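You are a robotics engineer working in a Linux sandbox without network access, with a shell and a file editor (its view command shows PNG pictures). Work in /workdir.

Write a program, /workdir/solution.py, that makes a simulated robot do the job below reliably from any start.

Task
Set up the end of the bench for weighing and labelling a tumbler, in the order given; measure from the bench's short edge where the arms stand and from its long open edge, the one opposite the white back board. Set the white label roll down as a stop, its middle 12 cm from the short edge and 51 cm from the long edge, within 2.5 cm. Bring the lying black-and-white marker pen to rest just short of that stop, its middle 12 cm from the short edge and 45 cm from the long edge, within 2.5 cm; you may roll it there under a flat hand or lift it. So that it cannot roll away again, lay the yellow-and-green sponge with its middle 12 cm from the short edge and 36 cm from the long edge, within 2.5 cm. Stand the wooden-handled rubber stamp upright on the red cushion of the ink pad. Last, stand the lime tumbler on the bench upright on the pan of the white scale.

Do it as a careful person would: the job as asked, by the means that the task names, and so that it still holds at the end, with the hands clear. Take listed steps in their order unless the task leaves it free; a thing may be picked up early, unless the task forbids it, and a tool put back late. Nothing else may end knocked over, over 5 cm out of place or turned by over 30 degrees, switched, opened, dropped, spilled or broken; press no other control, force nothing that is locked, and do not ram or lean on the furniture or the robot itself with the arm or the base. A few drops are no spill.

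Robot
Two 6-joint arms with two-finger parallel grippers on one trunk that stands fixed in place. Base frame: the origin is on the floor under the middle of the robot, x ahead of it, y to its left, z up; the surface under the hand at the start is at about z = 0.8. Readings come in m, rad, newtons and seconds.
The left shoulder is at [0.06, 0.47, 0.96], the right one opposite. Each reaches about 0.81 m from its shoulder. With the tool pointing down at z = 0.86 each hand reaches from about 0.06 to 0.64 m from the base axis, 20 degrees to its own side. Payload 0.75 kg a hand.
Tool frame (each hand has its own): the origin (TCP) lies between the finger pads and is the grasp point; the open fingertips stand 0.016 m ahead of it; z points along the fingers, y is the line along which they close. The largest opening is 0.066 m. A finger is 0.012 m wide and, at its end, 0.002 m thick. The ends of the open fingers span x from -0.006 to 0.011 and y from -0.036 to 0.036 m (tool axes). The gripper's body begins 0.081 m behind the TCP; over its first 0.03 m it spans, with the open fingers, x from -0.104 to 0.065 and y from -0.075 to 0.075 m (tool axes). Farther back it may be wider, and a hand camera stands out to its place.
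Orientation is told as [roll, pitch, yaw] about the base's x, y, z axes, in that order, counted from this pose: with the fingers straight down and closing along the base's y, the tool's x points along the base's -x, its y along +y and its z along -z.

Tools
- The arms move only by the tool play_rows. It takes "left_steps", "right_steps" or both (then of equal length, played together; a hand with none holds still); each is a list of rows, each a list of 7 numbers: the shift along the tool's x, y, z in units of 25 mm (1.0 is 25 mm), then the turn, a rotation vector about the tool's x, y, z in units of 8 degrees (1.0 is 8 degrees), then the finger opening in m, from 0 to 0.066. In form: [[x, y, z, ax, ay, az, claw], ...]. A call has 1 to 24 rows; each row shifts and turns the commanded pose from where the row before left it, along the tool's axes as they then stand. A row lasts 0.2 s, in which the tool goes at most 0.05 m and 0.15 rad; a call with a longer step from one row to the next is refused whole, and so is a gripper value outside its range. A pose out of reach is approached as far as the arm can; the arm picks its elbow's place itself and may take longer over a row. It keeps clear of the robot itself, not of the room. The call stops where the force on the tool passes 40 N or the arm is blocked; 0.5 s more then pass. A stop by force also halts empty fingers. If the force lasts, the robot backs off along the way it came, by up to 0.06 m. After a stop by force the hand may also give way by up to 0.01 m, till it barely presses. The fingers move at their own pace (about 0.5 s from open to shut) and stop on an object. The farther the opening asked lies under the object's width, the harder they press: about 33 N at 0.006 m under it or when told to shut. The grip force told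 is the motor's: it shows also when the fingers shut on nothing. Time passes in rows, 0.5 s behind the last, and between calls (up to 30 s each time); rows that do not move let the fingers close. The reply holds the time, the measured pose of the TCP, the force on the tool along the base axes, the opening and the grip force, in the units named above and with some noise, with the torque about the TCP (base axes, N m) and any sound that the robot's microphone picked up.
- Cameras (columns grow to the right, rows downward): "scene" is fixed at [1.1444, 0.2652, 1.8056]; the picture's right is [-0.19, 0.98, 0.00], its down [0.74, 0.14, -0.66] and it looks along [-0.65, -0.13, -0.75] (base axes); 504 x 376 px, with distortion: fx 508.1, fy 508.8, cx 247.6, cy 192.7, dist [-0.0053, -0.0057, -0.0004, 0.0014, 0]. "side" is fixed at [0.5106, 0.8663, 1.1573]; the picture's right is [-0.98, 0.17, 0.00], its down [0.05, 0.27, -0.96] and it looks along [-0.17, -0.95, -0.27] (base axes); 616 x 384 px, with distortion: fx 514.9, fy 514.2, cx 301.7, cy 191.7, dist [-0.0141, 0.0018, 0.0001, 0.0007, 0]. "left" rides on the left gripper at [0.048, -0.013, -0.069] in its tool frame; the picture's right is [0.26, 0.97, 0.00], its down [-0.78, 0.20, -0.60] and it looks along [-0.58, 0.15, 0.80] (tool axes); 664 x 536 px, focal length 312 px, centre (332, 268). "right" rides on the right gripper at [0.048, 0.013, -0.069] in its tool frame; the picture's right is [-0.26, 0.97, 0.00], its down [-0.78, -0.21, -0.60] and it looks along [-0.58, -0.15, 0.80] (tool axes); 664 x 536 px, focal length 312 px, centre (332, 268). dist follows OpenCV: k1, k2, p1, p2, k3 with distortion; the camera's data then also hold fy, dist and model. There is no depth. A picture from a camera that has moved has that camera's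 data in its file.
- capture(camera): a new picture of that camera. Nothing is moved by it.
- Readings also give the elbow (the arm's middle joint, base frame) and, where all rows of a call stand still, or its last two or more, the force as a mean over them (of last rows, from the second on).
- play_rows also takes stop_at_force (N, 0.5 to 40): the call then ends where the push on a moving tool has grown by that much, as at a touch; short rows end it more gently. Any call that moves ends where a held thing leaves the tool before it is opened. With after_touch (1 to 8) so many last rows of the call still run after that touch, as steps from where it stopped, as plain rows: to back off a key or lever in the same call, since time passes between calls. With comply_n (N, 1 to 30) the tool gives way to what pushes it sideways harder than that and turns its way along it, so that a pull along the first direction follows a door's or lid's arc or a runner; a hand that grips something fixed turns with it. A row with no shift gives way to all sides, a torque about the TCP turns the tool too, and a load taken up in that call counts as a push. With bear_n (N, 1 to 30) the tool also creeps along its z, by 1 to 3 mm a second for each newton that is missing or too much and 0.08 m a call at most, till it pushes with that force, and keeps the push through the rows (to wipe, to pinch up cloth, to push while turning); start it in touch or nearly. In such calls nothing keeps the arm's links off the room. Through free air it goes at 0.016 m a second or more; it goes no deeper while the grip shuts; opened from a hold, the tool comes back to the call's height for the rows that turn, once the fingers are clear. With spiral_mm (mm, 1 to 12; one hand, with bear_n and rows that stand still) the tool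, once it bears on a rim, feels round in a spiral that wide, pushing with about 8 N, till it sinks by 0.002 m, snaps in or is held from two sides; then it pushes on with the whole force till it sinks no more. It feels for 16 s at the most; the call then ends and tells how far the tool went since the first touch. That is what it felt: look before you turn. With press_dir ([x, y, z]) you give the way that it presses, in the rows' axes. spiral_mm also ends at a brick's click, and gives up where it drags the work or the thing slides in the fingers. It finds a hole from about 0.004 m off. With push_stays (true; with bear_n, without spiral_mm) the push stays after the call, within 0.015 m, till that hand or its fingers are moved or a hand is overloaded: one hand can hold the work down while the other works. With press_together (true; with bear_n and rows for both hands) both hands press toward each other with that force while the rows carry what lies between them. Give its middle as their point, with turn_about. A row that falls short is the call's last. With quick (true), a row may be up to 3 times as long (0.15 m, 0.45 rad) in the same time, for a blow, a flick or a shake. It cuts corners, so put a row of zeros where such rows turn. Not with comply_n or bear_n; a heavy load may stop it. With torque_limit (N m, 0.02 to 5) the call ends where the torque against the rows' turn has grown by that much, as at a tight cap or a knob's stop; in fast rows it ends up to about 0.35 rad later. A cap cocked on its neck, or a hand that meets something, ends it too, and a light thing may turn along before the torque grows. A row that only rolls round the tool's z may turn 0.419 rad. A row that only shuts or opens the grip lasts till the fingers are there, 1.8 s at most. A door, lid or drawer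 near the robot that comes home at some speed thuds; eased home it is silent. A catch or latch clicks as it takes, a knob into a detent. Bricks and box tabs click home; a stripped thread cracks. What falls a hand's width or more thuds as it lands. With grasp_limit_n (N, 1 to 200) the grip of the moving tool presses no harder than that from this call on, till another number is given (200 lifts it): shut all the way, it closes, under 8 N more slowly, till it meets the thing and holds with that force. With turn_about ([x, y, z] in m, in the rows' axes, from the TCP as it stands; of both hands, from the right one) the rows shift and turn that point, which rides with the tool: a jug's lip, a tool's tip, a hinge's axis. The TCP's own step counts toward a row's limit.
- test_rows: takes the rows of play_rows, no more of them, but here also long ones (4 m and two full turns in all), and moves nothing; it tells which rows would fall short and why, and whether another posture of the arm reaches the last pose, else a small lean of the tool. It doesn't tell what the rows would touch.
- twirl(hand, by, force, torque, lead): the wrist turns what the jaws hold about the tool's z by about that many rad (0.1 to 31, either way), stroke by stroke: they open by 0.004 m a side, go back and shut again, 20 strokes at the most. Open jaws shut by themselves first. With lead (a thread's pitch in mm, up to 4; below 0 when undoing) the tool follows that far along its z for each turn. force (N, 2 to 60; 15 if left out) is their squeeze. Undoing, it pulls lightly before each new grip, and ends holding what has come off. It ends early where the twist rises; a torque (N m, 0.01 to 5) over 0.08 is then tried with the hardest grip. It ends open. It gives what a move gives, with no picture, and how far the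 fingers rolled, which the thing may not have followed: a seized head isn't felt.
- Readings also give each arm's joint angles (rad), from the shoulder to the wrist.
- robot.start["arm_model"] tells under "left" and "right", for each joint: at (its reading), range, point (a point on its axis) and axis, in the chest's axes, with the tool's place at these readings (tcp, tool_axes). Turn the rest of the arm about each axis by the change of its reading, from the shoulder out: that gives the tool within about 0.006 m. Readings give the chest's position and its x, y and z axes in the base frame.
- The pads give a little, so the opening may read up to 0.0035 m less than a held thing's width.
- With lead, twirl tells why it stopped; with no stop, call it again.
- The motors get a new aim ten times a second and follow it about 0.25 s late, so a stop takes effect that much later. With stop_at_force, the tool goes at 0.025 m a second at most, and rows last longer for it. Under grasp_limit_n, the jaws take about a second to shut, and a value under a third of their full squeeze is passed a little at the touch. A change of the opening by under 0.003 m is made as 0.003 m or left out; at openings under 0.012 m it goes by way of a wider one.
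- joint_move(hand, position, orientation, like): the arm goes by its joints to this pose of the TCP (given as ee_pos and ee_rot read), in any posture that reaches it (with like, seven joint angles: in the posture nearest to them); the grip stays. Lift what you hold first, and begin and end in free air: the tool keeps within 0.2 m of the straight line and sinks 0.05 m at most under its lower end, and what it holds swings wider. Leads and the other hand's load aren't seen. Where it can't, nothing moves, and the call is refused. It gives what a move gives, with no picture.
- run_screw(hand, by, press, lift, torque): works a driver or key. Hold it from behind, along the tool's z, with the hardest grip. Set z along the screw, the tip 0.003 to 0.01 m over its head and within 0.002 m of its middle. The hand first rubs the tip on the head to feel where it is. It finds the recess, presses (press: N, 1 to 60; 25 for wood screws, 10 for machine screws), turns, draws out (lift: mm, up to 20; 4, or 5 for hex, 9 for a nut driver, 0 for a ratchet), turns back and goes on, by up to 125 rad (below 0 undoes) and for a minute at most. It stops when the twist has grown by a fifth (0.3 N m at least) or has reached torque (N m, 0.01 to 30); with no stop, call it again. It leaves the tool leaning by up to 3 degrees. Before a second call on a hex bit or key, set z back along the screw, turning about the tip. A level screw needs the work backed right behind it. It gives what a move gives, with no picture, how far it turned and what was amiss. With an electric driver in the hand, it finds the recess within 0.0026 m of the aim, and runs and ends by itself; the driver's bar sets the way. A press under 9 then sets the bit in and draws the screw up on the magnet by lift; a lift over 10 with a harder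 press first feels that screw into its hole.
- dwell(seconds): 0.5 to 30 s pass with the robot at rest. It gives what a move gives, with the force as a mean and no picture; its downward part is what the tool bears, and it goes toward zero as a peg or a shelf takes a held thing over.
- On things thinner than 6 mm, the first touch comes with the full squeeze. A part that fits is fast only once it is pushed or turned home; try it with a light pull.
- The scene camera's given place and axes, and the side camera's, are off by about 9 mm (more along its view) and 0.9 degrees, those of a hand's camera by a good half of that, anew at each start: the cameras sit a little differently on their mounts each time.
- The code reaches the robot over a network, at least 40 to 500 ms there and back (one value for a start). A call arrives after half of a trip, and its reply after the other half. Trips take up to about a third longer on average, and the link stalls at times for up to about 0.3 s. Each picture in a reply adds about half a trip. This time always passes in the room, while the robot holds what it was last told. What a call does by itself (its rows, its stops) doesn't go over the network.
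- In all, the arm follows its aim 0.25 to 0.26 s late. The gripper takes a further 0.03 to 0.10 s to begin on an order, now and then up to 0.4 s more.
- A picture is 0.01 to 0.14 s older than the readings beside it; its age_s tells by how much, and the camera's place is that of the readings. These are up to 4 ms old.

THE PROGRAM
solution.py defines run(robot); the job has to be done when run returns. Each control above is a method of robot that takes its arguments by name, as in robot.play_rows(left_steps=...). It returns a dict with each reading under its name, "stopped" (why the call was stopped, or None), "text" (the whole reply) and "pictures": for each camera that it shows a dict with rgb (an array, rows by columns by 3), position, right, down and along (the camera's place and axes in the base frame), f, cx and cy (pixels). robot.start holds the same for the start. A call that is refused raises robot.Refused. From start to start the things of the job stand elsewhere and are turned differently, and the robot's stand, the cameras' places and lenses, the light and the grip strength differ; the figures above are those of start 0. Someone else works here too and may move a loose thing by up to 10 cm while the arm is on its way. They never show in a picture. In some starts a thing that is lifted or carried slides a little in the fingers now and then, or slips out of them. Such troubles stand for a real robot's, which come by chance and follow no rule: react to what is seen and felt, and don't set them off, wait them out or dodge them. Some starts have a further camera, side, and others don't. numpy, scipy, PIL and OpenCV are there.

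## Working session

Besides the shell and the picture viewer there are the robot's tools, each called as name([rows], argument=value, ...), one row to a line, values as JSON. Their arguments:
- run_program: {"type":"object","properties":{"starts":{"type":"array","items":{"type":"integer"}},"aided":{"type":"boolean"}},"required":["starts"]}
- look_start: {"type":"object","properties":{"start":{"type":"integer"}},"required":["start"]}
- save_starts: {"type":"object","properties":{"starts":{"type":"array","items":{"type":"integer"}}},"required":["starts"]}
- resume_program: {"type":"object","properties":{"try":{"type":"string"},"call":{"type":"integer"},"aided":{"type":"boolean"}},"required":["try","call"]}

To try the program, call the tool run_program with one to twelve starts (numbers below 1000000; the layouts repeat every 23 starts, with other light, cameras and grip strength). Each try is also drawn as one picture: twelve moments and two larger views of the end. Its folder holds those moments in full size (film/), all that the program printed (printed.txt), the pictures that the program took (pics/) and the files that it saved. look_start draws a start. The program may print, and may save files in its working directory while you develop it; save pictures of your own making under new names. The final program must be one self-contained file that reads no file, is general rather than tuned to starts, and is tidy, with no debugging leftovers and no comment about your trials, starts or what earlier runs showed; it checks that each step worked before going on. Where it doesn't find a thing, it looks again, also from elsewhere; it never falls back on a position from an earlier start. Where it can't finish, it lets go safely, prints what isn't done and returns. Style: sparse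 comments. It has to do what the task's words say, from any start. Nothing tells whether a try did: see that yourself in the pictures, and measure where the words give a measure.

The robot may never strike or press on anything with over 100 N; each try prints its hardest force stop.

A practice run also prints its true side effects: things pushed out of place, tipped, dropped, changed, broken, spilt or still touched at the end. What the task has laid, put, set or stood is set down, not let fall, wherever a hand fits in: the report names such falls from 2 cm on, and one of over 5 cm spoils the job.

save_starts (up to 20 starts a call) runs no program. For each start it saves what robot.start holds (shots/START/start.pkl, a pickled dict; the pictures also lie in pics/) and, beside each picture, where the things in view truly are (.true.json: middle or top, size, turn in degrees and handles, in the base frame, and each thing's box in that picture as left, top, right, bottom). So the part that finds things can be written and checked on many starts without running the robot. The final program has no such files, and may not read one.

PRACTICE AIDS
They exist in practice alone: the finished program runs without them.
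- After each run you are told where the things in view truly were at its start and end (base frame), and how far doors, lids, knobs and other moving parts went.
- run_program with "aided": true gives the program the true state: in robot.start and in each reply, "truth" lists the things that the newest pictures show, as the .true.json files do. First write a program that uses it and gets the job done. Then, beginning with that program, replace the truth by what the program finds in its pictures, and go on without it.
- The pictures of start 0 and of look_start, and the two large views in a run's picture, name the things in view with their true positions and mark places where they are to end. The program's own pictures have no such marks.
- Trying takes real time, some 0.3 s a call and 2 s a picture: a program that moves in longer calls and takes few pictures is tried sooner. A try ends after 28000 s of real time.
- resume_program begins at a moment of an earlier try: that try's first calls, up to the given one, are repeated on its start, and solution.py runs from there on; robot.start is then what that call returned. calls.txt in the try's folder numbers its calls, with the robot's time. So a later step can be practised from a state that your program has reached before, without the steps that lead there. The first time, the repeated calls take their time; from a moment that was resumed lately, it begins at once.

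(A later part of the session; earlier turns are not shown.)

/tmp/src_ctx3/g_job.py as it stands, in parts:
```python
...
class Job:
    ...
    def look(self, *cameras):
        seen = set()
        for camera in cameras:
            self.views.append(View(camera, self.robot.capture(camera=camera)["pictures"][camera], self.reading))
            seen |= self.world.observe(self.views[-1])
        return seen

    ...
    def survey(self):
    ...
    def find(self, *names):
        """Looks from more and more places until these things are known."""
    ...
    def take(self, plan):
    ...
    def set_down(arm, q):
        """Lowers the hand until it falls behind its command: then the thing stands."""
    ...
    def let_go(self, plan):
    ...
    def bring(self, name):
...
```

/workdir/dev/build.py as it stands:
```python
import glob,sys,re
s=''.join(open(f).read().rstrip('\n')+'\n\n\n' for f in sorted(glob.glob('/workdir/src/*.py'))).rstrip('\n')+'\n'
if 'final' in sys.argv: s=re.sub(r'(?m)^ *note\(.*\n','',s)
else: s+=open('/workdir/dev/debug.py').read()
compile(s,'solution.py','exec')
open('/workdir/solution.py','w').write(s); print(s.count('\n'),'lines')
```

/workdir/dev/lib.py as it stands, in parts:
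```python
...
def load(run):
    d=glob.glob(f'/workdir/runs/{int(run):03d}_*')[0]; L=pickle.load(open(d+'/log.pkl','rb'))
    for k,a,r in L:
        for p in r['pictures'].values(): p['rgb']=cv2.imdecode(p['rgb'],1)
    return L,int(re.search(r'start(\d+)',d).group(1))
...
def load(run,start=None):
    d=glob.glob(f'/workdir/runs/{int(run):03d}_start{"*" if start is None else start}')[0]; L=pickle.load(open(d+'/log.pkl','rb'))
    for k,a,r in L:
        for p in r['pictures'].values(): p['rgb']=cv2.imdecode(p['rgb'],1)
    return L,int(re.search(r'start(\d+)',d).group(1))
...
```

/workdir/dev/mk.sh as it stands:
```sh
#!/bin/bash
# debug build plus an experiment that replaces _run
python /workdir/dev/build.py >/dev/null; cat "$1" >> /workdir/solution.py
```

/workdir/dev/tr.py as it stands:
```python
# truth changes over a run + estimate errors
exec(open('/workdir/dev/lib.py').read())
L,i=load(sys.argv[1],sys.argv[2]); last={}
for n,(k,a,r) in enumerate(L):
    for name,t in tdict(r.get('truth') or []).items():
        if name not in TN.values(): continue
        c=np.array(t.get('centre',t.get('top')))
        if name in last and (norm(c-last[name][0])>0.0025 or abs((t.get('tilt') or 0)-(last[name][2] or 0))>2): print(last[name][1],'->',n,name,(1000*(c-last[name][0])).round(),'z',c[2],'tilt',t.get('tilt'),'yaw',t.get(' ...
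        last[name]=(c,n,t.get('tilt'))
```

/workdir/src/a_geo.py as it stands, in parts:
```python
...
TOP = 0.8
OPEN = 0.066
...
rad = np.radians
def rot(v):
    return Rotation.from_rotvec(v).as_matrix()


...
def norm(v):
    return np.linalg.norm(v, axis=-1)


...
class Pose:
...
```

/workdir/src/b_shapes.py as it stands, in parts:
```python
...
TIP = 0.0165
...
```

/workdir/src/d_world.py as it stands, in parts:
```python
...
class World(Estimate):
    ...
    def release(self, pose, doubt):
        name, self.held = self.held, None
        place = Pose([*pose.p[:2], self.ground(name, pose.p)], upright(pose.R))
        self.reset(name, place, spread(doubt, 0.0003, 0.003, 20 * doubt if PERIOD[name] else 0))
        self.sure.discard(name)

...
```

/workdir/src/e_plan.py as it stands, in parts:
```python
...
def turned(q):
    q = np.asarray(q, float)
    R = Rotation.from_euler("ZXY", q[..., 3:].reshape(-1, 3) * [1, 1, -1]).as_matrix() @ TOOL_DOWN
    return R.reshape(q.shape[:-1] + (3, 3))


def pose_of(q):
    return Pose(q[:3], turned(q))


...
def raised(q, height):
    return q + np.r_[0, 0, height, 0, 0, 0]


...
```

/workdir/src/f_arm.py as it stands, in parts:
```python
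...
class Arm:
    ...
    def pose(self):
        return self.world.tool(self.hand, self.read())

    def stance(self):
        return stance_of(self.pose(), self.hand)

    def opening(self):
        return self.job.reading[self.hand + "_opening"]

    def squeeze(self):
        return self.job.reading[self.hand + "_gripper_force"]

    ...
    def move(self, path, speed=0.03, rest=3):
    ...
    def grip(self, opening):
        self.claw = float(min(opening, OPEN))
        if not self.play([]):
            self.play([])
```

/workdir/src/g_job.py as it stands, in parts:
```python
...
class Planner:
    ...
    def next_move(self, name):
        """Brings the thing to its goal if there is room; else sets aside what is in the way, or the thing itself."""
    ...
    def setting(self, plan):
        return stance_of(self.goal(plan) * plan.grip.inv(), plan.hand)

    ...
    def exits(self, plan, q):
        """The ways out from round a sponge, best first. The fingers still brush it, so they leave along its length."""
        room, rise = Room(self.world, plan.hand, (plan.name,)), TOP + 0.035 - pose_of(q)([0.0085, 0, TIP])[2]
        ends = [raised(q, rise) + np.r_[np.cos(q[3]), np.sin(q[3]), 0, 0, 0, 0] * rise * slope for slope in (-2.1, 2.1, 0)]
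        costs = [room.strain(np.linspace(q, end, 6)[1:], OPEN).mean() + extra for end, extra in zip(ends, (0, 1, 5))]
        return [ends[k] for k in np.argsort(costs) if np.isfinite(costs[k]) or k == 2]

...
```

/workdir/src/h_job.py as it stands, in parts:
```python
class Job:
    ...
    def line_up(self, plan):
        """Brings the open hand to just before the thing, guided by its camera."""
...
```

View /workdir/dev/a.png

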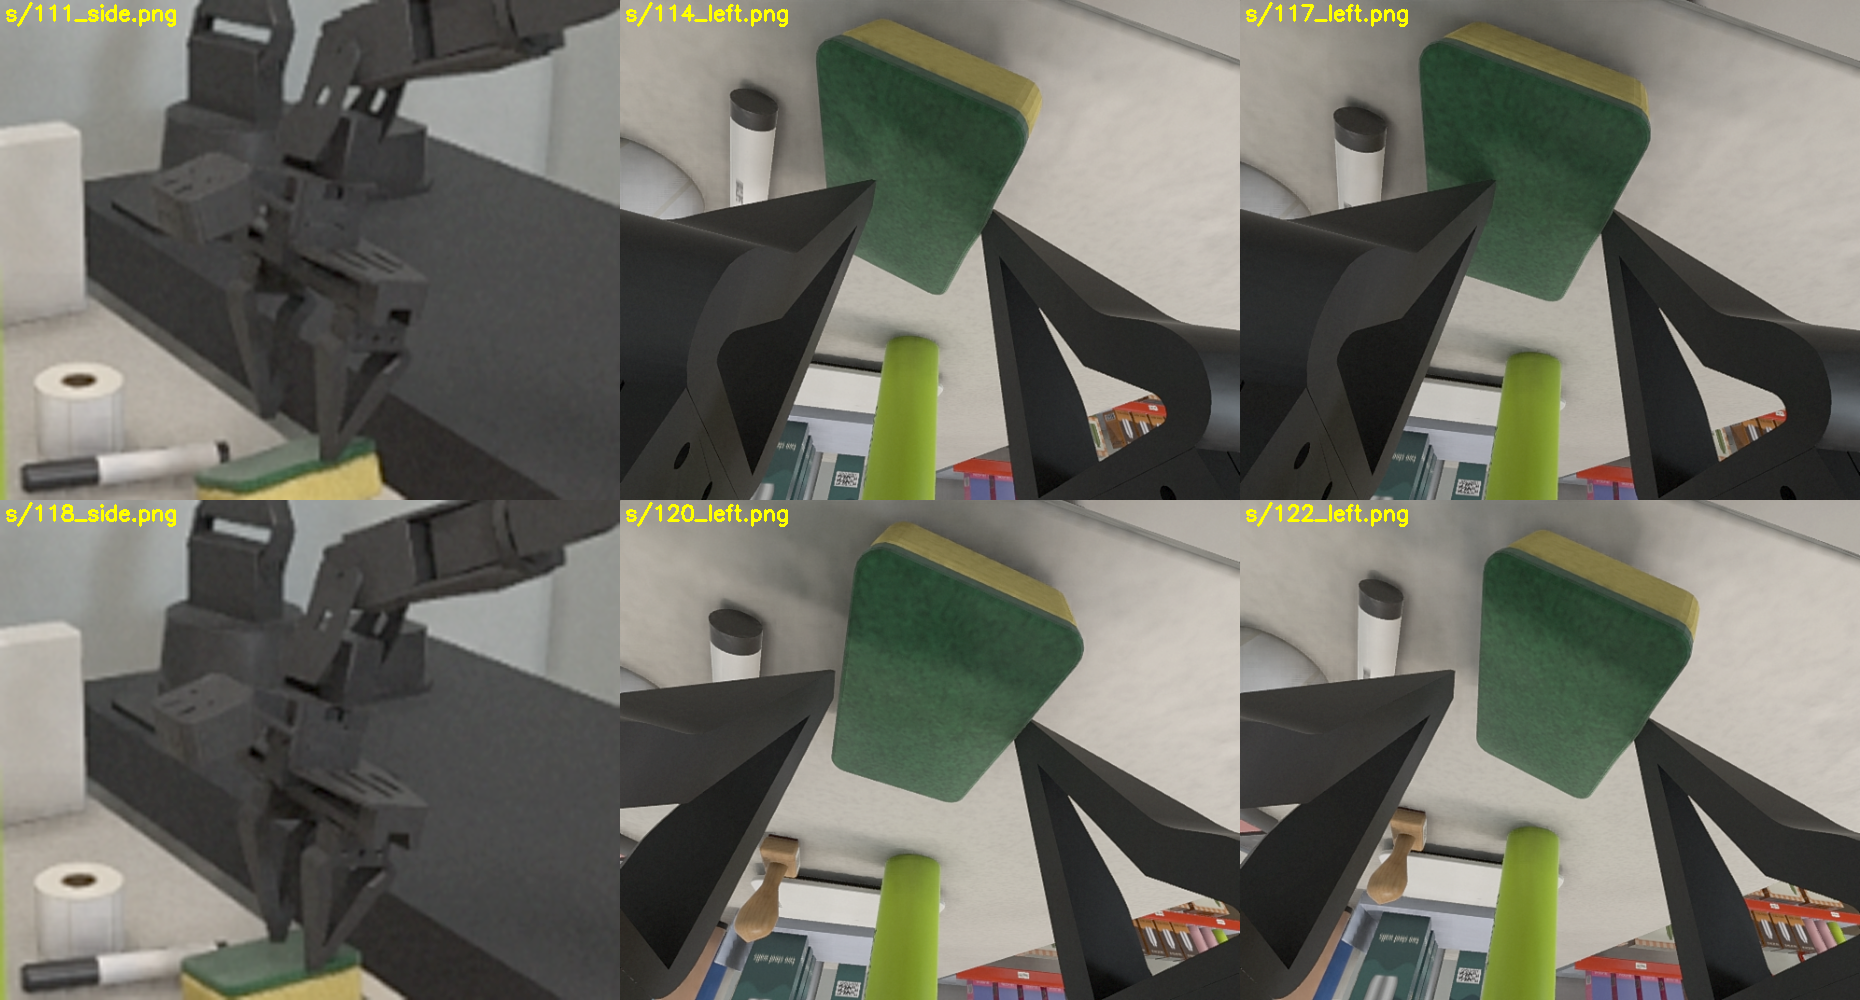

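```bash
cd /workdir; cat > dev/x1.py <<'EOF'

def sponge(job):
    for t in job.reading.get('truth',[]):
        if t['name']=='sponge': return t
def _run(robot):
    job=Job(robot); W=job.world; arm=job.arms['left']
    W.pose['left']=Pose([0.005,-0.004,0],rot(rad([2.5,-2.2,-3.6])))
    def say(tag):
        t=sponge(job); print(tag,'tips',(1000*arm.pose()([[0.0035,s*arm.opening()/2,TIP] for s in (-1,1)])).round().tolist(),arm.opening(),arm.squeeze(),job.reading['left_contact_force'],t and (t['centre'],t['top_z']))
    robot.capture(camera='side'); job.reading=robot.dwell(seconds=0.5); say('start')
    q=arm.stance()
    arm.grip(0.035); say('half shut')
    def at(roll,z):
        s=q+[0,0,0,0,rad(roll),0]; tip=np.array([0.0085,-0.0175,TIP]); p=pose_of(q)(tip); p[2]=TOP+z
        s[:3]=p-turned(s)@tip; return s
    arm.move(at(0,0.022),0.006); say('pressed')
    for roll in (12,24,36):
        arm.move(at(roll,0.022),0.006); say('roll %d'%roll); robot.capture(camera='left')
    arm.grip(OPEN); say('opened'); robot.capture(camera='left')
    arm.move(raised(arm.stance(),0.03),0.01); say('up'); robot.capture(camera='left'); robot.capture(camera='side')
EOF
dev/mk.sh dev/x1.py
```

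```text
(no output)
```

resume_program(try="013_start35", call=87, aided=true)

```text
start 35: the program ran to its end; ended at 192 s after 13 calls; force stops 0; side effects: sponge is still touched; picture: runs/015_start35/film.png
truly, at the start (base frame, m): label roll middle [0.452, -0.3, 0.822], turned -169.0 degrees; marker pen middle [0.413, 0.084, 0.809], turned 0.0 degrees; sponge middle [0.5, 0.274, 0.816]; rubber stamp middle [0.525, -0.101, 0.839], turned 176.0 degrees; ink pad top [0.564, -0.308, 0.814], turned -63.0 degrees; lime travel tumbler middle [0.517, 0.025, 0.897], turned 5.0 degrees; kitchen scale pan top [0.659, -0.048, 0.818], turned 180.0 degrees; tumbler lid middle [0.517, 0.025, 0.985], turned 5.0 degrees; kitchen scale tare button middle [0.604, 0.056, 0.819], slid to -0.0 (shut 0.0, open 0.002); ink pad middle [0.596, -0.291, 0.808], turned -63.0 degrees
truly, at the end (base frame, m): label roll middle [0.359, -0.162, 0.822], turned -166.0 degrees; marker pen middle [0.354, -0.104, 0.809], turned -13.0 degrees; sponge middle [0.295, 0.002, 0.825]; rubber stamp middle [0.525, -0.101, 0.839], turned 176.0 degrees; ink pad top [0.564, -0.308, 0.814], turned -63.0 degrees; lime travel tumbler middle [0.517, 0.025, 0.897], turned 5.0 degrees; kitchen scale pan top [0.659, -0.048, 0.818], turned 180.0 degrees; tumbler lid middle [0.517, 0.025, 0.985], turned 5.0 degrees; kitchen scale tare button middle [0.604, 0.056, 0.819], slid to -0.0 (shut 0.0, open 0.002); kitchen scale middle [0.659, -0.03, 0.809], turned 180.0 degrees; ink pad middle [0.596, -0.291, 0.808], turned -63.0 degrees
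truly, parts that move: kitchen scale tare button slides from 0 (shut) to 2 (open) mm: -0 at the start, -0 to -0 on the way, -0 at the end; top drawer unit drawer slides from 0 (shut) to 455 (open) mm: 0 at the start, 0 to 0 on the way, 0 at the end
start tips [[289.0, -46.0, 851.0], [289.0, 19.0, 851.0]] 0.0656 0.1 [0.7, -0.8, -8.8] ([0.297, -0.003, 0.827], 0.854)
half shut tips [[289.0, -32.0, 853.0], [289.0, 2.0, 853.0]] 0.0346 0.0 [6.6, -15.5, -3.0] ([0.295, -0.021, 0.83], 0.857)
pressed tips [[288.0, -34.0, 834.0], [289.0, 1.0, 834.0]] 0.0346 0.0 [1.4, -3.5, 5.4] ([0.296, -0.026, 0.818], 0.835)
roll 12 tips [[290.0, -33.0, 826.0], [291.0, 1.0, 833.0]] 0.0345 0.1 [-8.1, 22.0, 2.5] ([0.298, -0.026, 0.816], 0.834)
roll 24 tips [[289.0, -32.0, 824.0], [289.0, -1.0, 838.0]] 0.0344 0.0 [-7.8, 25.8, 1.9] ([0.297, -0.025, 0.817], 0.84)
roll 36 tips [[287.0, -25.0, 835.0], [288.0, 6.0, 851.0]] 0.0346 0.0 [-7.0, 24.2, 7.3] ([0.294, -0.012, 0.826], 0.854)
opened tips [[286.0, -34.0, 815.0], [287.0, 23.0, 847.0]] 0.0653 0.0 [2.7, -7.5, 6.6] ([0.295, 0.002, 0.824], 0.853)
Traceback (most recent call last):
  File "solution.py", line 1700, in run
    try: _run(_spy)
         ~~~~^^^^^^
  File "solution.py", line 1724, in _run
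    arm.move(raised(arm.stance(),0.03),0.01); say('up'); robot.capture(camera='left'); robot.capture(camera='side')
    ~~~~~~~~^^^^^^^^^^^^^^^^^^^^^^^^^^^^^^^^
  File "solution.py", line 1140, in move
    if self.play(self.aims(path, speed), rest):
       ~~~~~~~~~^^^^^^^^^^^^^^^^^^^^^^^^^^^^^^
  File "solution.py", line 1112, in play
    raise Mishap(stopped.split(";")[0])
<run_path>.Mishap: a pose is out of reach

calls 13 pictures 5 cpu 0
```

```bash
cd /workdir; cat > dev/x1.py <<'EOF'

def sponge(job):
    for t in job.reading.get('truth',[]):
        if t['name']=='sponge': return t
def _run(robot):
    job=Job(robot); W=job.world; arm=job.arms['left']
    W.pose['left']=Pose([0.005,-0.004,0],rot(rad([2.5,-2.2,-3.6])))
    def say(tag):
        t=sponge(job); print(tag,'tips',(1000*arm.pose()([[0.0035,s*arm.opening()/2,TIP] for s in (-1,1)])).round().astype(int).tolist(),arm.opening(),arm.squeeze(),t and (t['centre'],t['top_z']))
    robot.capture(camera='left'); job.reading=robot.dwell(seconds=0.5); say('start')
    q=arm.stance()
    for k in range(1,9):
        arm.move(raised(q,0.006*k),0.004); say('up')
        if k in (2,4,5,6,8): robot.capture(camera='left')
EOF
dev/mk.sh dev/x1.py
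```

```text
(no output)
```

resume_program(try="013_start35", call=86, aided=true)

```text
start 35: the program ran to its end; ended at 187 s after 15 calls; force stops 0; side effects: none; picture: runs/016_start35/film.png
truly, at the start (base frame, m): label roll middle [0.452, -0.3, 0.822], turned -169.0 degrees; marker pen middle [0.413, 0.084, 0.809], turned 0.0 degrees; sponge middle [0.5, 0.274, 0.816]; rubber stamp middle [0.525, -0.101, 0.839], turned 176.0 degrees; ink pad top [0.564, -0.308, 0.814], turned -63.0 degrees; lime travel tumbler middle [0.517, 0.025, 0.897], turned 5.0 degrees; kitchen scale pan top [0.659, -0.048, 0.818], turned 180.0 degrees; tumbler lid middle [0.517, 0.025, 0.985], turned 5.0 degrees; kitchen scale tare button middle [0.604, 0.056, 0.819], slid to -0.0 (shut 0.0, open 0.002); ink pad middle [0.596, -0.291, 0.808], turned -63.0 degrees
truly, at the end (base frame, m): label roll middle [0.359, -0.162, 0.822], turned -166.0 degrees; marker pen middle [0.354, -0.104, 0.809], turned -13.0 degrees; sponge middle [0.355, -0.007, 0.816]; rubber stamp middle [0.525, -0.101, 0.839], turned 176.0 degrees; ink pad top [0.564, -0.308, 0.814], turned -63.0 degrees; lime travel tumbler middle [0.517, 0.025, 0.897], turned 5.0 degrees; kitchen scale pan top [0.659, -0.048, 0.818], turned 180.0 degrees; tumbler lid middle [0.517, 0.025, 0.985], turned 5.0 degrees; kitchen scale tare button middle [0.604, 0.056, 0.819], slid to -0.0 (shut 0.0, open 0.002); kitchen scale middle [0.659, -0.03, 0.809], turned 180.0 degrees; ink pad middle [0.596, -0.291, 0.808], turned -63.0 degrees; top drawer unit drawer middle [0.57, 0.057, 0.503], slid to 0.0 (shut 0.0, open 0.455)
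truly, parts that move: kitchen scale tare button slides from 0 (shut) to 2 (open) mm: -0 at the start, -0 to -0 on the way, -0 at the end; top drawer unit drawer slides from 0 (shut) to 455 (open) mm: 0 at the start, 0 to 0 on the way, 0 at the end
start tips [[352, -45, 807], [352, 21, 807]] 0.0657 0.1 ([0.348, -0.008, 0.816], 0.832)
up tips [[353, -45, 814], [353, 20, 814]] 0.0657 0.1 ([0.348, -0.008, 0.816], 0.832)
up tips [[352, -44, 817], [352, 22, 817]] 0.0657 0.0 ([0.348, -0.006, 0.817], 0.833)
up tips [[352, -45, 825], [352, 21, 825]] 0.0657 0.1 ([0.347, -0.007, 0.817], 0.833)
up tips [[350, -46, 832], [351, 20, 831]] 0.0657 0.0 ([0.349, -0.008, 0.818], 0.835)
up tips [[351, -45, 836], [352, 21, 836]] 0.0656 0.0 ([0.354, -0.007, 0.816], 0.832)
up tips [[353, -44, 842], [354, 22, 842]] 0.0656 0.0 ([0.355, -0.007, 0.816], 0.832)
up tips [[352, -45, 850], [353, 21, 850]] 0.0656 0.1 ([0.355, -0.007, 0.816], 0.832)
up tips [[351, -45, 854], [351, 20, 854]] 0.0656 0.1 ([0.355, -0.007, 0.816], 0.832)
calls 15 pictures 6 cpu 0
```

```bash
cd /workdir; cat > dev/x1.py <<'EOF'

def sponge(job):
    for t in job.reading.get('truth',[]):
        if t['name']=='sponge': return t
def _run(robot):
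    job=Job(robot); W=job.world; arm=job.arms['left']
    W.pose['left']=Pose([0.005,-0.004,0],rot(rad([2.5,-2.2,-3.6])))
    def say(tag):
        t=sponge(job); print(tag,'tips',(1000*arm.pose()([[0.0035,s*arm.opening()/2,TIP] for s in (-1,1)])).round().astype(int).tolist(),arm.opening(),arm.squeeze(),t and (t['centre'],t['top_z']))
    robot.capture(camera='left'); job.reading=robot.dwell(seconds=0.5); say('start')
    q=arm.stance()
    def at(roll,z,dy=0):
        s=q+[0,0,0,0,rad(roll),0]; tip=np.array([0.0085,0.033,TIP]); p=pose_of(q)(tip); p[2]=TOP+z; p[1]+=dy
        s[:3]=p-turned(s)@tip; return s
    arm.move(at(-30,0.045),0.01); say('rolled')
    for z in (0.03,0.02,0.01,0.003):
        arm.move(at(-30,z),0.004); say('down')
    robot.capture(camera='left')
    for dy in (0.005,0.012,0.02):
        arm.move(at(-30,0.003,dy),0.004); say('out')
    robot.capture(camera='left')
    arm.move(at(-30,0.05,0.02),0.01); say('up'); robot.capture(camera='left'); robot.capture(camera='side')
EOF
dev/mk.sh dev/x1.py
```

```text
(no output)
```

resume_program(try="013_start35", call=87, aided=true)

```text
start 35: the program ran to its end; ended at 196 s after 11 calls; force stops 1, the hardest at 40 N; side effects: sponge is still touched; picture: runs/017_start35/film.png
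truly, at the start (base frame, m): label roll middle [0.452, -0.3, 0.822], turned -169.0 degrees; marker pen middle [0.413, 0.084, 0.809], turned 0.0 degrees; sponge middle [0.5, 0.274, 0.816]; rubber stamp middle [0.525, -0.101, 0.839], turned 176.0 degrees; ink pad top [0.564, -0.308, 0.814], turned -63.0 degrees; lime travel tumbler middle [0.517, 0.025, 0.897], turned 5.0 degrees; kitchen scale pan top [0.659, -0.048, 0.818], turned 180.0 degrees; tumbler lid middle [0.517, 0.025, 0.985], turned 5.0 degrees; kitchen scale tare button middle [0.604, 0.056, 0.819], slid to -0.0 (shut 0.0, open 0.002); ink pad middle [0.596, -0.291, 0.808], turned -63.0 degrees
truly, at the end (base frame, m): label roll middle [0.359, -0.162, 0.822], turned -166.0 degrees; marker pen middle [0.354, -0.104, 0.809], turned -13.0 degrees; sponge middle [0.301, 0.031, 0.831]; rubber stamp middle [0.525, -0.101, 0.839], turned 176.0 degrees; ink pad top [0.564, -0.308, 0.814], turned -63.0 degrees; lime travel tumbler middle [0.517, 0.025, 0.897], turned 5.0 degrees; kitchen scale pan top [0.659, -0.048, 0.818], turned 180.0 degrees; tumbler lid middle [0.517, 0.025, 0.985], turned 5.0 degrees; kitchen scale tare button middle [0.604, 0.056, 0.819], slid to -0.0 (shut 0.0, open 0.002); kitchen scale middle [0.659, -0.03, 0.809], turned 180.0 degrees; ink pad middle [0.596, -0.291, 0.808], turned -63.0 degrees; top drawer unit drawer middle [0.57, 0.057, 0.503], slid to 0.0 (shut 0.0, open 0.455)
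truly, parts that move: kitchen scale tare button slides from 0 (shut) to 2 (open) mm: -0 at the start, -0 to -0 on the way, -0 at the end; top drawer unit drawer slides from 0 (shut) to 455 (open) mm: 0 at the start, 0 to 0 on the way, 0 at the end
start tips [[289, -46, 851], [289, 19, 851]] 0.0656 0.0 ([0.297, -0.003, 0.827], 0.854)
rolled tips [[287, -39, 890], [288, 17, 857]] 0.0656 0.0 ([0.297, 0.002, 0.816], 0.832)
down tips [[289, -39, 866], [290, 17, 833]] 0.0656 0.1 ([0.297, 0.002, 0.816], 0.832)
down tips [[290, -38, 858], [290, 18, 825]] 0.0654 0.1 ([0.297, 0.002, 0.816], 0.834)
down tips [[291, -39, 850], [291, 17, 817]] 0.0651 0.0 ([0.297, 0.003, 0.816], 0.837)
down tips [[292, -42, 848], [293, 13, 814]] 0.0647 0.0 ([0.298, 0.001, 0.815], 0.834)
out tips [[292, -39, 845], [293, 16, 812]] 0.0637 0.0 ([0.298, 0.002, 0.815], 0.837)
out tips [[294, -18, 842], [294, 39, 809]] 0.0652 0.0 ([0.298, 0.032, 0.83], 0.867)
Traceback (most recent call last):
  File "solution.py", line 1700, in run
    try: _run(_spy)
         ~~~~^^^^^^
  File "solution.py", line 1724, in _run
    arm.move(at(-30,0.003,dy),0.004); say('out')
    ~~~~~~~~^^^^^^^^^^^^^^^^^^^^^^^^
  File "solution.py", line 1140, in move
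    if self.play(self.aims(path, speed), rest):
       ~~~~~~~~~^^^^^^^^^^^^^^^^^^^^^^^^^^^^^^
  File "solution.py", line 1112, in play
    raise Mishap(stopped.split(";")[0])
<run_path>.Mishap: stopped in row 4 (left hand): the force on the tool passed its limit at 40 N (the readings are from after the stop)

calls 11 pictures 2 cpu 0
```

```bash
cd /workdir; cat > dev/x2.py <<'EOF'

def sponge(job):
    for t in job.reading.get('truth',[]):
        if t['name']=='sponge': return np.array(t['centre']),t['top_z']
    return np.full(3,np.nan),np.nan
def _run(robot):
    job=Job(robot); W=job.world; P=job.planner
    job.survey(); job.bring('roll'); job.bring('pen'); job.bring('sponge')
    out=[]; variants=['slant','slow','fast','mid','level']
    for trial in range(25):
        v=variants[trial%5]
        try:
            job.find('sponge'); plan=P.next_move('sponge'); arm=job.arms[plan.hand]
            job.line_up(plan); job.take(plan)
            arm.move(raised(arm.stance(),0.028),0.01)
            job.set_down(plan,P.setting(plan))
            q=arm.stance(); W.release(arm.pose()*plan.grip,0.005); arm.grip(OPEN); c0=sponge(job)[0]
            rise=TOP+0.035-pose_of(q)([0.0085,0,TIP])[2]; up=raised(q,rise); end=P.exits(plan,q)[0]
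            if v=='slant': arm.move([end,raised(end,0.015)],0.01)
            elif v=='slow': arm.move(raised(up,0.015),0.003)
            elif v=='mid': arm.move(raised(up,0.015),0.012)
            elif v=='fast': arm.move(raised(up,0.015),0.045)
            else:
                e=q+(end-up)*[1.05,1.05,0,0,0,0]; arm.move(raised(e,0.003),0.012); arm.move(raised(e,rise+0.015),0.012)
            job.look(plan.hand); c1,top=sponge(job); rec=''
            if top>0.836:
                s=arm.stance(); rec='HANG(%d)'%(1000*(top-0.832))
                for roll in (-25,25,-35,35):
                    arm.move(raised(s+[0,0,0,0,rad(roll),0],0.012),0.012); top=sponge(job)[1]; rec+=' r%d:%d'%(roll,1000*(top-0.832))
                    if top<0.836: break
                arm.move(raised(s,0.02),0.012)
                if top>0.836: out.append('%s %s STUCK'%(v,rec)); break
            out.append('%s %.0f %s'%(v,1000*norm((sponge(job)[0]-c0)[:2]),rec))
            arm.move(raised(arm.stance(),0.04),0.015); job.look(plan.hand)
        except Mishap as m:
            out.append('%s MISHAP %s'%(v,str(m)[:40]))
            if W.held: job.let_go(plan)
    print(' | '.join(out))
EOF
dev/mk.sh dev/x2.py
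```

```text
(no output)
```

run_program(starts=[25,26,27,33,35,17], aided=true)

```text
start 25: the program ran to its end; ended at 1632 s after 877 calls; force stops 0; side effects: none; picture: runs/018_start25/film.png
truly, at the start (base frame, m): label roll middle [0.305, -0.409, 0.822], turned 64.0 degrees; marker pen middle [0.301, -0.127, 0.809], turned 0.0 degrees; sponge middle [0.457, 0.06, 0.816]; rubber stamp middle [0.507, -0.362, 0.839], turned 84.0 degrees; ink pad top [0.597, -0.386, 0.814], turned -79.0 degrees; lime travel tumbler middle [0.52, -0.164, 0.897], turned -175.0 degrees; kitchen scale pan top [0.677, -0.148, 0.818], turned 180.0 degrees; tumbler lid middle [0.52, -0.164, 0.985], turned -175.0 degrees; kitchen scale tare button middle [0.622, -0.044, 0.819], slid to -0.0 (shut 0.0, open 0.002)
truly, at the end (base frame, m): label roll middle [0.352, -0.262, 0.822], turned 65.0 degrees; marker pen middle [0.354, -0.198, 0.809], turned 1.0 degrees; sponge middle [0.344, -0.113, 0.833]; rubber stamp middle [0.507, -0.362, 0.839], turned 84.0 degrees; ink pad top [0.597, -0.386, 0.814], turned -79.0 degrees; lime travel tumbler middle [0.52, -0.164, 0.897], turned -175.0 degrees; kitchen scale pan top [0.677, -0.148, 0.818], turned 180.0 degrees; tumbler lid middle [0.52, -0.164, 0.985], turned -175.0 degrees; kitchen scale tare button middle [0.622, -0.044, 0.819], slid to -0.0 (shut 0.0, open 0.002)
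truly, parts that move: kitchen scale tare button slides from 0 (shut) to 2 (open) mm: -0 at the start, -0 to -0 on the way, -0 at the end; top drawer unit drawer slides from 0 (shut) to 455 (open) mm: 0 at the start, 0 to 0 on the way, 0 at the end; right counter flask box lid turns from 0 (shut) to 170 (open) degrees: -0 at the start, -0 to -0 on the way, -0 at the end
 62 MISHAP something has moved
slant 9  | slow 8 HANG(13) r-25:0 | fast 5 HANG(9) r-25:43 r25:0 | mid 0  | level 7  | slant 33 HANG(18) r-25:0 | slow 8 HANG(17) r-25:50 r25:0 | fast 16 HANG(20) r-25:48 r25:0 | mid 0  | level 3  | slant 1  | slow 2  | fast 20 HANG(16) r-25:46 r25:0 | mid 2  | level 8  | slant MISHAP the fingers did not get the sponge | slow MISHAP the sponge cannot be found | fast MISHAP the sponge cannot be found | mid MISHAP the sponge cannot be found | level MISHAP the sponge cannot be found | slant MISHAP the sponge cannot be found | slow MISHAP the sponge cannot be found | fast MISHAP the sponge cannot be found | mid MISHAP the sponge cannot be found | level MISHAP the sponge cannot be found
calls 877 pictures 421 cpu 221

start 26: the program ran to its end; ended at 1355 s after 690 calls; force stops 0; side effects: none; picture: runs/018_start26/film.png
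truly, at the start (base frame, m): label roll middle [0.395, -0.317, 0.822], turned 14.0 degrees; marker pen middle [0.431, 0.001, 0.809], turned 0.0 degrees; sponge middle [0.427, 0.164, 0.816]; rubber stamp middle [0.472, -0.252, 0.839], turned 116.0 degrees; ink pad top [0.655, -0.299, 0.814], turned -57.0 degrees; lime travel tumbler middle [0.491, -0.109, 0.897], turned 90.0 degrees; kitchen scale pan top [0.652, -0.048, 0.818], turned 180.0 degrees; tumbler lid middle [0.491, -0.109, 0.985], turned 90.0 degrees; ink pad middle [0.685, -0.279, 0.808], turned -57.0 degrees; kitchen scale tare button middle [0.597, 0.056, 0.819], slid to -0.0 (shut 0.0, open 0.002); kitchen scale middle [0.652, -0.03, 0.809], turned 180.0 degrees
truly, at the end (base frame, m): label roll middle [0.35, -0.159, 0.822], turned 18.0 degrees; marker pen middle [0.356, -0.091, 0.809], turned 0.0 degrees; sponge middle [0.348, -0.01, 0.816]; rubber stamp middle [0.472, -0.252, 0.839], turned 116.0 degrees; ink pad top [0.655, -0.299, 0.814], turned -57.0 degrees; lime travel tumbler middle [0.491, -0.109, 0.897], turned 90.0 degrees; kitchen scale pan top [0.652, -0.048, 0.818], turned 180.0 degrees; tumbler lid middle [0.491, -0.109, 0.985], turned 90.0 degrees; kitchen scale tare button middle [0.597, 0.056, 0.819], slid to -0.0 (shut 0.0, open 0.002); kitchen scale middle [0.652, -0.03, 0.809], turned 180.0 degrees
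truly, parts that move: kitchen scale tare button slides from 0 (shut) to 2 (open) mm: -0 at the start, -0 to -0 on the way, -0 at the end; top drawer unit drawer slides from 0 (shut) to 455 (open) mm: 0 at the start, 0 to 0 on the way, 0 at the end
slant 1  | slow 1  | fast 2  | mid 1  | level 3  | slant 1  | slow 4 HANG(20) r-25:0 | fast 2  | mid 4 HANG(19) r-25:0 | level 2  | slant 1  | slow 23 HANG(25) r-25:54 r25:0 | fast 3 HANG(23) r-25:47 r25:0 | mid 1  | level 4  | slant 1  | slow 1  | fast 2  | mid 1  | level 1  | slant 2  | slow 9 HANG(18) r-25:0 | fast 2  | mid 9 HANG(18) r-25:0 | level 3 
calls 690 pictures 137 cpu 92

start 27: the program ran to its end; ended at 1924 s after 1258 calls; force stops 0; side effects: none; picture: runs/018_start27/film.png
truly, at the start (base frame, m): label roll middle [0.394, -0.419, 0.822], turned 180.0 degrees; bench top top [0.95, -0.24, 0.8], turned -90.0 degrees; marker pen middle [0.422, -0.076, 0.809], turned 0.0 degrees; sponge middle [0.448, 0.137, 0.816]; rubber stamp middle [0.507, -0.392, 0.839], turned 149.0 degrees; ink pad top [0.63, -0.359, 0.814], turned -138.0 degrees; lime travel tumbler middle [0.47, -0.145, 0.897], turned -70.0 degrees; kitchen scale pan top [0.658, -0.148, 0.818], turned 180.0 degrees; tumbler lid middle [0.47, -0.145, 0.985], turned -70.0 degrees; ink pad middle [0.655, -0.386, 0.808], turned -138.0 degrees; kitchen scale tare button middle [0.603, -0.044, 0.819], slid to -0.0 (shut 0.0, open 0.002); tumbler lid middle [0.833, -0.4, 0.985], turned 180.0 degrees; kitchen scale middle [0.658, -0.13, 0.809], turned 180.0 degrees
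truly, at the end (base frame, m): label roll middle [0.355, -0.261, 0.822], turned 180.0 degrees; bench top top [0.95, -0.24, 0.8], turned -90.0 degrees; marker pen middle [0.354, -0.202, 0.809], turned -5.0 degrees; sponge middle [0.333, -0.108, 0.833]; rubber stamp middle [0.507, -0.392, 0.839], turned 149.0 degrees; ink pad top [0.63, -0.359, 0.814], turned -138.0 degrees; lime travel tumbler middle [0.47, -0.145, 0.897], turned -70.0 degrees; kitchen scale pan top [0.658, -0.148, 0.818], turned 180.0 degrees; tumbler lid middle [0.47, -0.145, 0.985], turned -70.0 degrees; kitchen scale tare button middle [0.603, -0.044, 0.819], slid to -0.0 (shut 0.0, open 0.002)
truly, parts that move: kitchen scale tare button slides from 0 (shut) to 2 (open) mm: -0 at the start, -0 to -0 on the way, -0 at the end; top drawer unit drawer slides from 0 (shut) to 455 (open) mm: 0 at the start, 0 to 0 on the way, 0 at the end; right counter flask box lid turns from 0 (shut) to 170 (open) degrees: -0 at the start, -0 to -0 on the way, -0 at the end
slant MISHAP the fingers did not get the sponge | slow MISHAP the sponge cannot be found | fast MISHAP the sponge cannot be found | mid MISHAP the sponge cannot be found | level MISHAP the sponge cannot be found | slant MISHAP the sponge cannot be found | slow MISHAP the sponge cannot be found | fast MISHAP the sponge cannot be found | mid MISHAP the sponge cannot be found | level MISHAP the sponge cannot be found | slant MISHAP the sponge cannot be found | slow MISHAP the sponge cannot be found | fast MISHAP the sponge cannot be found | mid MISHAP the sponge cannot be found | level MISHAP the sponge cannot be found | slant MISHAP the sponge cannot be found | slow MISHAP the sponge cannot be found | fast MISHAP the sponge cannot be found |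 mid MISHAP the sponge cannot be found | level MISHAP the sponge cannot be found | slant MISHAP the sponge cannot be found | slow MISHAP the sponge cannot be found | fast MISHAP the sponge cannot be found | mid MISHAP the sponge cannot be found | level MISHAP the sponge cannot be found
calls 1258 pictures 875 cpu 427

start 33: the program ran to its end; ended at 1506 s after 665 calls; force stops 0; side effects: none; picture: runs/018_start33/film.png
truly, at the start (base frame, m): label roll middle [0.376, -0.411, 0.822], turned -46.0 degrees; bench top top [0.95, -0.24, 0.8], turned -90.0 degrees; marker pen middle [0.412, -0.061, 0.809], turned 0.0 degrees; sponge middle [0.574, 0.062, 0.816]; rubber stamp middle [0.462, -0.336, 0.839], turned 75.0 degrees; ink pad top [0.606, -0.328, 0.814], turned -151.0 degrees; lime travel tumbler middle [0.507, -0.173, 0.897], turned -92.0 degrees; kitchen scale pan top [0.652, -0.148, 0.818], turned 180.0 degrees; tumbler lid middle [0.507, -0.173, 0.985], turned -92.0 degrees; kitchen scale tare button middle [0.597, -0.044, 0.819], slid to -0.0 (shut 0.0, open 0.002); kitchen scale middle [0.652, -0.13, 0.809], turned 180.0 degrees; ink pad middle [0.624, -0.359, 0.808], turned -151.0 degrees
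truly, at the end (base frame, m): label roll middle [0.352, -0.261, 0.822], turned -45.0 degrees; bench top top [0.95, -0.24, 0.8], turned -90.0 degrees; marker pen middle [0.354, -0.19, 0.809], turned 0.0 degrees; sponge middle [0.347, -0.108, 0.816]; rubber stamp middle [0.462, -0.336, 0.839], turned 75.0 degrees; ink pad top [0.606, -0.328, 0.814], turned -151.0 degrees; lime travel tumbler middle [0.507, -0.173, 0.897], turned -92.0 degrees; kitchen scale pan top [0.652, -0.148, 0.818], turned 180.0 degrees; tumbler lid middle [0.507, -0.173, 0.985], turned -92.0 degrees; kitchen scale tare button middle [0.597, -0.044, 0.819], slid to -0.0 (shut 0.0, open 0.002); kitchen scale middle [0.652, -0.13, 0.809], turned 180.0 degrees; ink pad middle [0.624, -0.359, 0.808], turned -151.0 degrees
truly, parts that move: kitchen scale tare button slides from 0 (shut) to 2 (open) mm: -0 at the start, -0 to -0 on the way, -0 at the end; top drawer unit drawer slides from 0 (shut) to 455 (open) mm: 0 at the start, 0 to 0 on the way, 0 at the end
slant 1  | slow 1  | fast 12 HANG(18) r-25:47 r25:0 | mid 2  | level 52 HANG(20) r-25:49 r25:0 | slant 16  | slow 2  | fast 11 HANG(20) r-25:48 r25:0 | mid 3  | level 5  | slant 7  | slow 2  | fast 2  | mid 1  | level 6  | slant 32 HANG(13) r-25:41 r25:0 | slow 5 HANG(18) r-25:0 | fast 6 HANG(22) r-25:45 r25:0 | mid 1  | level 4  | slant 7  | slow 1 HANG(16) r-25:0 | fast 12 HANG(16) r-25:47 r25:0 | mid 1  | level 5 
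calls 665 pictures 137 cpu 90

start 35: the program ran to its end; ended at 697 s after 333 calls; force stops 0; side effects: sponge is still touched; picture: runs/018_start35/film.png
truly, at the start (base frame, m): label roll middle [0.452, -0.3, 0.822], turned -169.0 degrees; marker pen middle [0.413, 0.084, 0.809], turned 0.0 degrees; sponge middle [0.5, 0.274, 0.816]; rubber stamp middle [0.525, -0.101, 0.839], turned 176.0 degrees; ink pad top [0.564, -0.308, 0.814], turned -63.0 degrees; lime travel tumbler middle [0.517, 0.025, 0.897], turned 5.0 degrees; kitchen scale pan top [0.659, -0.048, 0.818], turned 180.0 degrees; tumbler lid middle [0.517, 0.025, 0.985], turned 5.0 degrees; kitchen scale tare button middle [0.604, 0.056, 0.819], slid to -0.0 (shut 0.0, open 0.002); ink pad middle [0.596, -0.291, 0.808], turned -63.0 degrees
truly, at the end (base frame, m): label roll middle [0.355, -0.159, 0.822], turned -168.0 degrees; marker pen middle [0.353, -0.106, 0.809], turned -14.0 degrees; sponge middle [0.286, -0.006, 0.881]; rubber stamp middle [0.525, -0.101, 0.839], turned 176.0 degrees; ink pad top [0.564, -0.308, 0.814], turned -63.0 degrees; lime travel tumbler middle [0.517, 0.025, 0.897], turned 5.0 degrees; kitchen scale pan top [0.659, -0.048, 0.818], turned 180.0 degrees; tumbler lid middle [0.517, 0.025, 0.985], turned 5.0 degrees; kitchen scale tare button middle [0.604, 0.056, 0.819], slid to -0.0 (shut 0.0, open 0.002); kitchen scale middle [0.659, -0.03, 0.809], turned 180.0 degrees; ink pad middle [0.596, -0.291, 0.808], turned -63.0 degrees
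truly, parts that move: kitchen scale tare button slides from 0 (shut) to 2 (open) mm: -0 at the start, -0 to -0 on the way, -0 at the end; top drawer unit drawer slides from 0 (shut) to 455 (open) mm: 0 at the start, 0 to 0 on the way, 0 at the end
 41 MISHAP the pen is not where it was
slant 32 HANG(12) r-25:37 r25:0 | slow 6 HANG(22) r-25:0 | fast 4 HANG(24) r-25:0 | mid 13 HANG(21) r-25:44 r25:0 | level 2  | slant 5  | slow 2  | fast 3  | mid 4 HANG(18) r-25:0 | level HANG(47) r-25:69 r25:73 r-35:72 r35:77 STUCK
calls 333 pictures 78 cpu 63

start 17: the program ran to its end; ended at 1548 s after 709 calls; force stops 0; side effects: none; picture: runs/018_start17/film.png
truly, at the start (base frame, m): label roll middle [0.386, -0.399, 0.822], turned -23.0 degrees; marker pen middle [0.391, -0.11, 0.809], turned 0.0 degrees; sponge middle [0.509, 0.079, 0.816]; rubber stamp middle [0.482, -0.326, 0.839], turned -1.0 degrees; ink pad top [0.744, -0.402, 0.814], turned 24.0 degrees; lime travel tumbler middle [0.549, -0.177, 0.897], turned -69.0 degrees; kitchen scale pan top [0.686, -0.148, 0.818], turned -180.0 degrees; tumbler lid middle [0.549, -0.177, 0.985], turned -69.0 degrees; kitchen scale tare button middle [0.631, -0.044, 0.819], slid to -0.0 (shut 0.0, open 0.002); kitchen scale middle [0.686, -0.13, 0.809], turned -180.0 degrees
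truly, at the end (base frame, m): label roll middle [0.355, -0.251, 0.822], turned -24.0 degrees; marker pen middle [0.35, -0.189, 0.809], turned 0.0 degrees; sponge middle [0.351, -0.105, 0.816]; rubber stamp middle [0.482, -0.326, 0.839], turned -1.0 degrees; ink pad top [0.744, -0.402, 0.814], turned 24.0 degrees; lime travel tumbler middle [0.549, -0.177, 0.897], turned -69.0 degrees; kitchen scale pan top [0.686, -0.148, 0.818], turned -180.0 degrees; tumbler lid middle [0.549, -0.177, 0.985], turned -69.0 degrees; kitchen scale tare button middle [0.631, -0.044, 0.819], slid to -0.0 (shut 0.0, open 0.002); kitchen scale middle [0.686, -0.13, 0.809], turned -180.0 degrees
truly, parts that move: kitchen scale tare button slides from 0 (shut) to 2 (open) mm: -0 at the start, -0 to -0 on the way, -0 at the end; top drawer unit drawer slides from 0 (shut) to 455 (open) mm: 0 at the start, 0 to 0 on the way, 0 at the end
slant 1  | slow 2  | fast 23 HANG(16) r-25:46 r25:0 | mid 1  | level 1  | slant 4  | slow 1  | fast 15 HANG(19) r-25:45 r25:0 | mid 1  | level 2  | slant 2  | slow 10 HANG(21) r-25:0 | fast 17 HANG(16) r-25:45 r25:0 | mid 5 HANG(18) r-25:0 | level 3  | slant 1  | slow 3 HANG(26) r-25:35 r25:48 r-35:0 | fast 6 HANG(22) r-25:45 r25:0 | mid 1  | level 13  | slant 1  | slow 1  | fast 12 HANG(21) r-25:49 r25:0 | mid 1  | level 1 
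calls 709 pictures 135 cpu 89
```

```bash
cd /workdir; export OMP_NUM_THREADS=1 OPENBLAS_NUM_THREADS=1; for s in 27 25; do n=$(grep -n "gripped" runs/018_start$s/notes.txt | tail -1 | cut -d: -f1); sed -n "$((n-22)),$((n+6))p" runs/018_start$s/notes.txt | cut -c1-150; echo; done; python - <<'EOF'
import json,glob
for t in json.load(open(sorted(glob.glob('/workdir/shots/0/pics/*scene*.true.json'))[0])):
    if isinstance(t,dict) and t['name']=='sponge': print(t)
EOF
python dev/tr.py 18 27 | grep sponge | tail -22; ls -la runs/018_start27/log.pkl; df -h /workdir | tail -1
```

```text
 85     move 0.008 miss [1.1, -1.2, 3.5, -0.7, -0.2, -0.1]
 86     move 0.004 miss [-0.9, 1.6, -4.8, 0.1, 0.4, -0.1]
 86   set [-0.9321, 1.579, 1.1594, 2.247, 6.7633, -1.1995]
 89     move 0.01 miss [-0.5, -1.3, 6.7, -0.7, 0.1, 0.4]
 90   look left pe1.1 sp1.0 tu1.3 sc1.2  [-6, -7, 4] [-5.6, 0.2, 3.3]
 91     move 0.015 miss [0.3, 1.2, -0.9, 0.1, 0.0, -0.1]
 92   look left ro1.4 pe1.0 sp1.4 tu1.4 sc1.3  [-5, -7, 5] [-5.5, 0.1, 3.4]
 93   look scene ro1.3 pe1.3 sp1.4 st1.1 pa1.4 tu1.4 sc1.3
 94   look side pe1.0 st0.9 pa1.3 tu1.4 sc1.3
 94 PLACED sponge [-13.2426, 4.8155, 0.2097]
 94    option sponge right [-9.0, 0.0, 20.0] 0.0 [0.0, 0.0, 0.0] 2.1948 0.1015
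 96     move 0.03 miss [-1.8, -0.6, -2.6, 1.8, -0.7, 0.2]
 97     move 0.03 miss [1.2, -0.5, 3.4, 0.9, 0.7, -0.2]
 98   look right ro1.4 pe1.0 sp1.4 pa1.4 tu1.4 sc1.2  [8, 12, 7] [-3.3, -5.0, 7.1]
 99     move 0.012 miss [0.2, 1.4, -2.0, 0.0, 0.1, 0.2]
100     move 0.012 miss [0.1, 0.5, 0.6, 0.1, 0.1, -0.1]
101   look right ro1.4 pe1.0 sp1.3 tu1.4 sc1.3 pa1.2  [8, 13, 5] [-3.5, -4.6, 8.0]
102     move 0.012 miss [-0.6, -0.8, 0.1, -0.1, -0.1, -0.1]
103     move 0.004 miss [0.2, 1.6, -0.6, 0.3, -0.1, 0.1]
104     move 0.004 miss [1.2, -0.6, 2.5, 0.4, -0.0, -0.1]
105     move 0.004 miss [-1.4, 0.9, -1.9, -0.3, 0.2, -0.0]
106     move 0.007 miss [0.8, 0.2, 0.2, -0.2, 0.1, 0.2]
107   gripped 0.0444 0.0 [1.7622, 0.9617, 1.3033, 0.3887, -0.4249, 4.4914]
108   look scene st1.1 pa1.4 tu1.4 sc1.3
109   look side pa1.3 tu1.4 sc1.3 pe0.6
109 FIND ['sponge'] ('right', np.float64(0.34001193098395244), np.float64(-0.10116777391417558), 0)
110     move 0.03 miss [0.3, -5.7, 1.5, -0.2, 0.3, -0.2]
111   look right ro1.4 pe1.2 tu1.3 sc1.3  [9, 7, -1] [-3.2, -6.0, 4.2]
112   look scene ro1.3 pe1.3 st1.1 pa1.4 tu1.4 sc1.3

424     move 0.007 miss [0.9, 0.8, -2.0, -0.6, 0.0, -0.0]
425   gripped 0.0465 5.4 [-0.1332, 0.8502, -1.3376, -10.289, 4.1155, -0.2214]
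426     move 0.01 miss [-0.7, 0.1, 2.8, 0.1, 0.1, 0.1]
427     move 0.008 miss [0.3, 1.0, -2.3, 0.3, -0.2, -0.3]
428     move 0.012 miss [-0.0, -1.0, -0.9, -0.3, 0.1, 0.2]
429     move 0.004 miss [0.2, -0.9, -3.4, -0.3, 0.0, 0.2]
429   set [0.1572, -0.8767, 2.5642, -5.7357, 0.0432, 3.8613]
432     move 0.012 miss [0.5, 3.5, 7.2, 1.0, -0.3, -0.2]
433     move 0.012 miss [0.6, -2.4, 1.6, -0.3, -0.0, 0.2]
434   look right pe1.0 sp1.3 pa1.3 tu1.2 sc1.3  [6, 6, -1] [-2.1, 1.4, 1.4]
435     move 0.015 miss [-0.5, -0.2, 0.2, 0.1, 0.1, 0.1]
436   look right pe1.2 sp1.3 pa1.2 tu1.4 sc1.3  [6, 6, 0] [-2.1, 1.5, 1.4]
436    option sponge right [2.0, 0.0, 0.0] -0.0 [0.0, 0.0, 0.0] 0.4162 0.043
437     move 0.03 miss [0.2, -0.4, -2.2, -0.2, 0.1, 0.2]
438   look right ro1.2 pe1.0 sp1.3 tu1.4 sc1.3  [4, 7, 0] [-1.6, 1.4, 1.8]
439     move 0.012 miss [0.1, 1.6, 0.1, 0.2, -0.4, -0.1]
440     move 0.012 miss [0.1, 0.0, 0.1, -0.1, 0.0, -0.1]
441   look right sp1.4 tu1.2 sc1.3  [4, 7, -1] [-1.7, 1.5, 1.8]
442     move 0.004 miss [0.5, -0.7, -1.7, -0.1, 0.2, 0.2]
443     move 0.004 miss [-0.0, -0.4, 0.8, 0.2, -0.2, 0.1]
444     move 0.004 miss [-0.5, -0.3, -1.2, -0.5, 0.3, -0.1]
445     move 0.007 miss [1.0, -0.3, -0.6, 0.2, -0.2, -0.1]
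446   gripped 0.0448 0.1 [0.1651, 0.4467, 0.8364, 8.0264, -0.5906, -2.8958]
447   look scene ro1.4 pe1.1 st1.1 pa1.4 tu1.4
448   look side pe1.1 st1.2 pa1.4 tu1.4 sc1.3
448 FIND ['sponge'] ('right', np.float64(0.34752918087316065), np.float64(-0.10072468109826845), 0)
449     move 0.03 miss [-0.9, -4.3, 2.1, 0.4, 0.1, -0.1]
450   look right ro1.3 pe1.2 pa1.2 tu1.4 sc1.1  [4, 7, -1] [-2.5, 1.1, 1.6]
451   look scene ro1.4 pe1.2 st1.1 pa1.4 tu1.4

73 -> 74 sponge [0. 4. 0.] z 0.816 tilt None yaw None
79 -> 80 sponge [-1.  1. 22.] z 0.839 tilt None yaw None
81 -> 82 sponge [ -97. -252.    9.] z 0.849 tilt None yaw None
84 -> 85 sponge [  1.   3. -25.] z 0.825 tilt None yaw None
85 -> 86 sponge [ 1. -3. -8.] z 0.817 tilt None yaw None
88 -> 89 sponge [-17.   4.   0.] z 0.816 tilt None yaw None
104 -> 105 sponge [-1. -3.  4.] z 0.821 tilt None yaw None
105 -> 106 sponge [-3.  2. 12.] z 0.833 tilt None yaw None
-rw-r--r-- 1 agent agent 335881704 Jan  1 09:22 runs/018_start27/log.pkl
/dev/vda        252G  5.7G   76G   8% /
```

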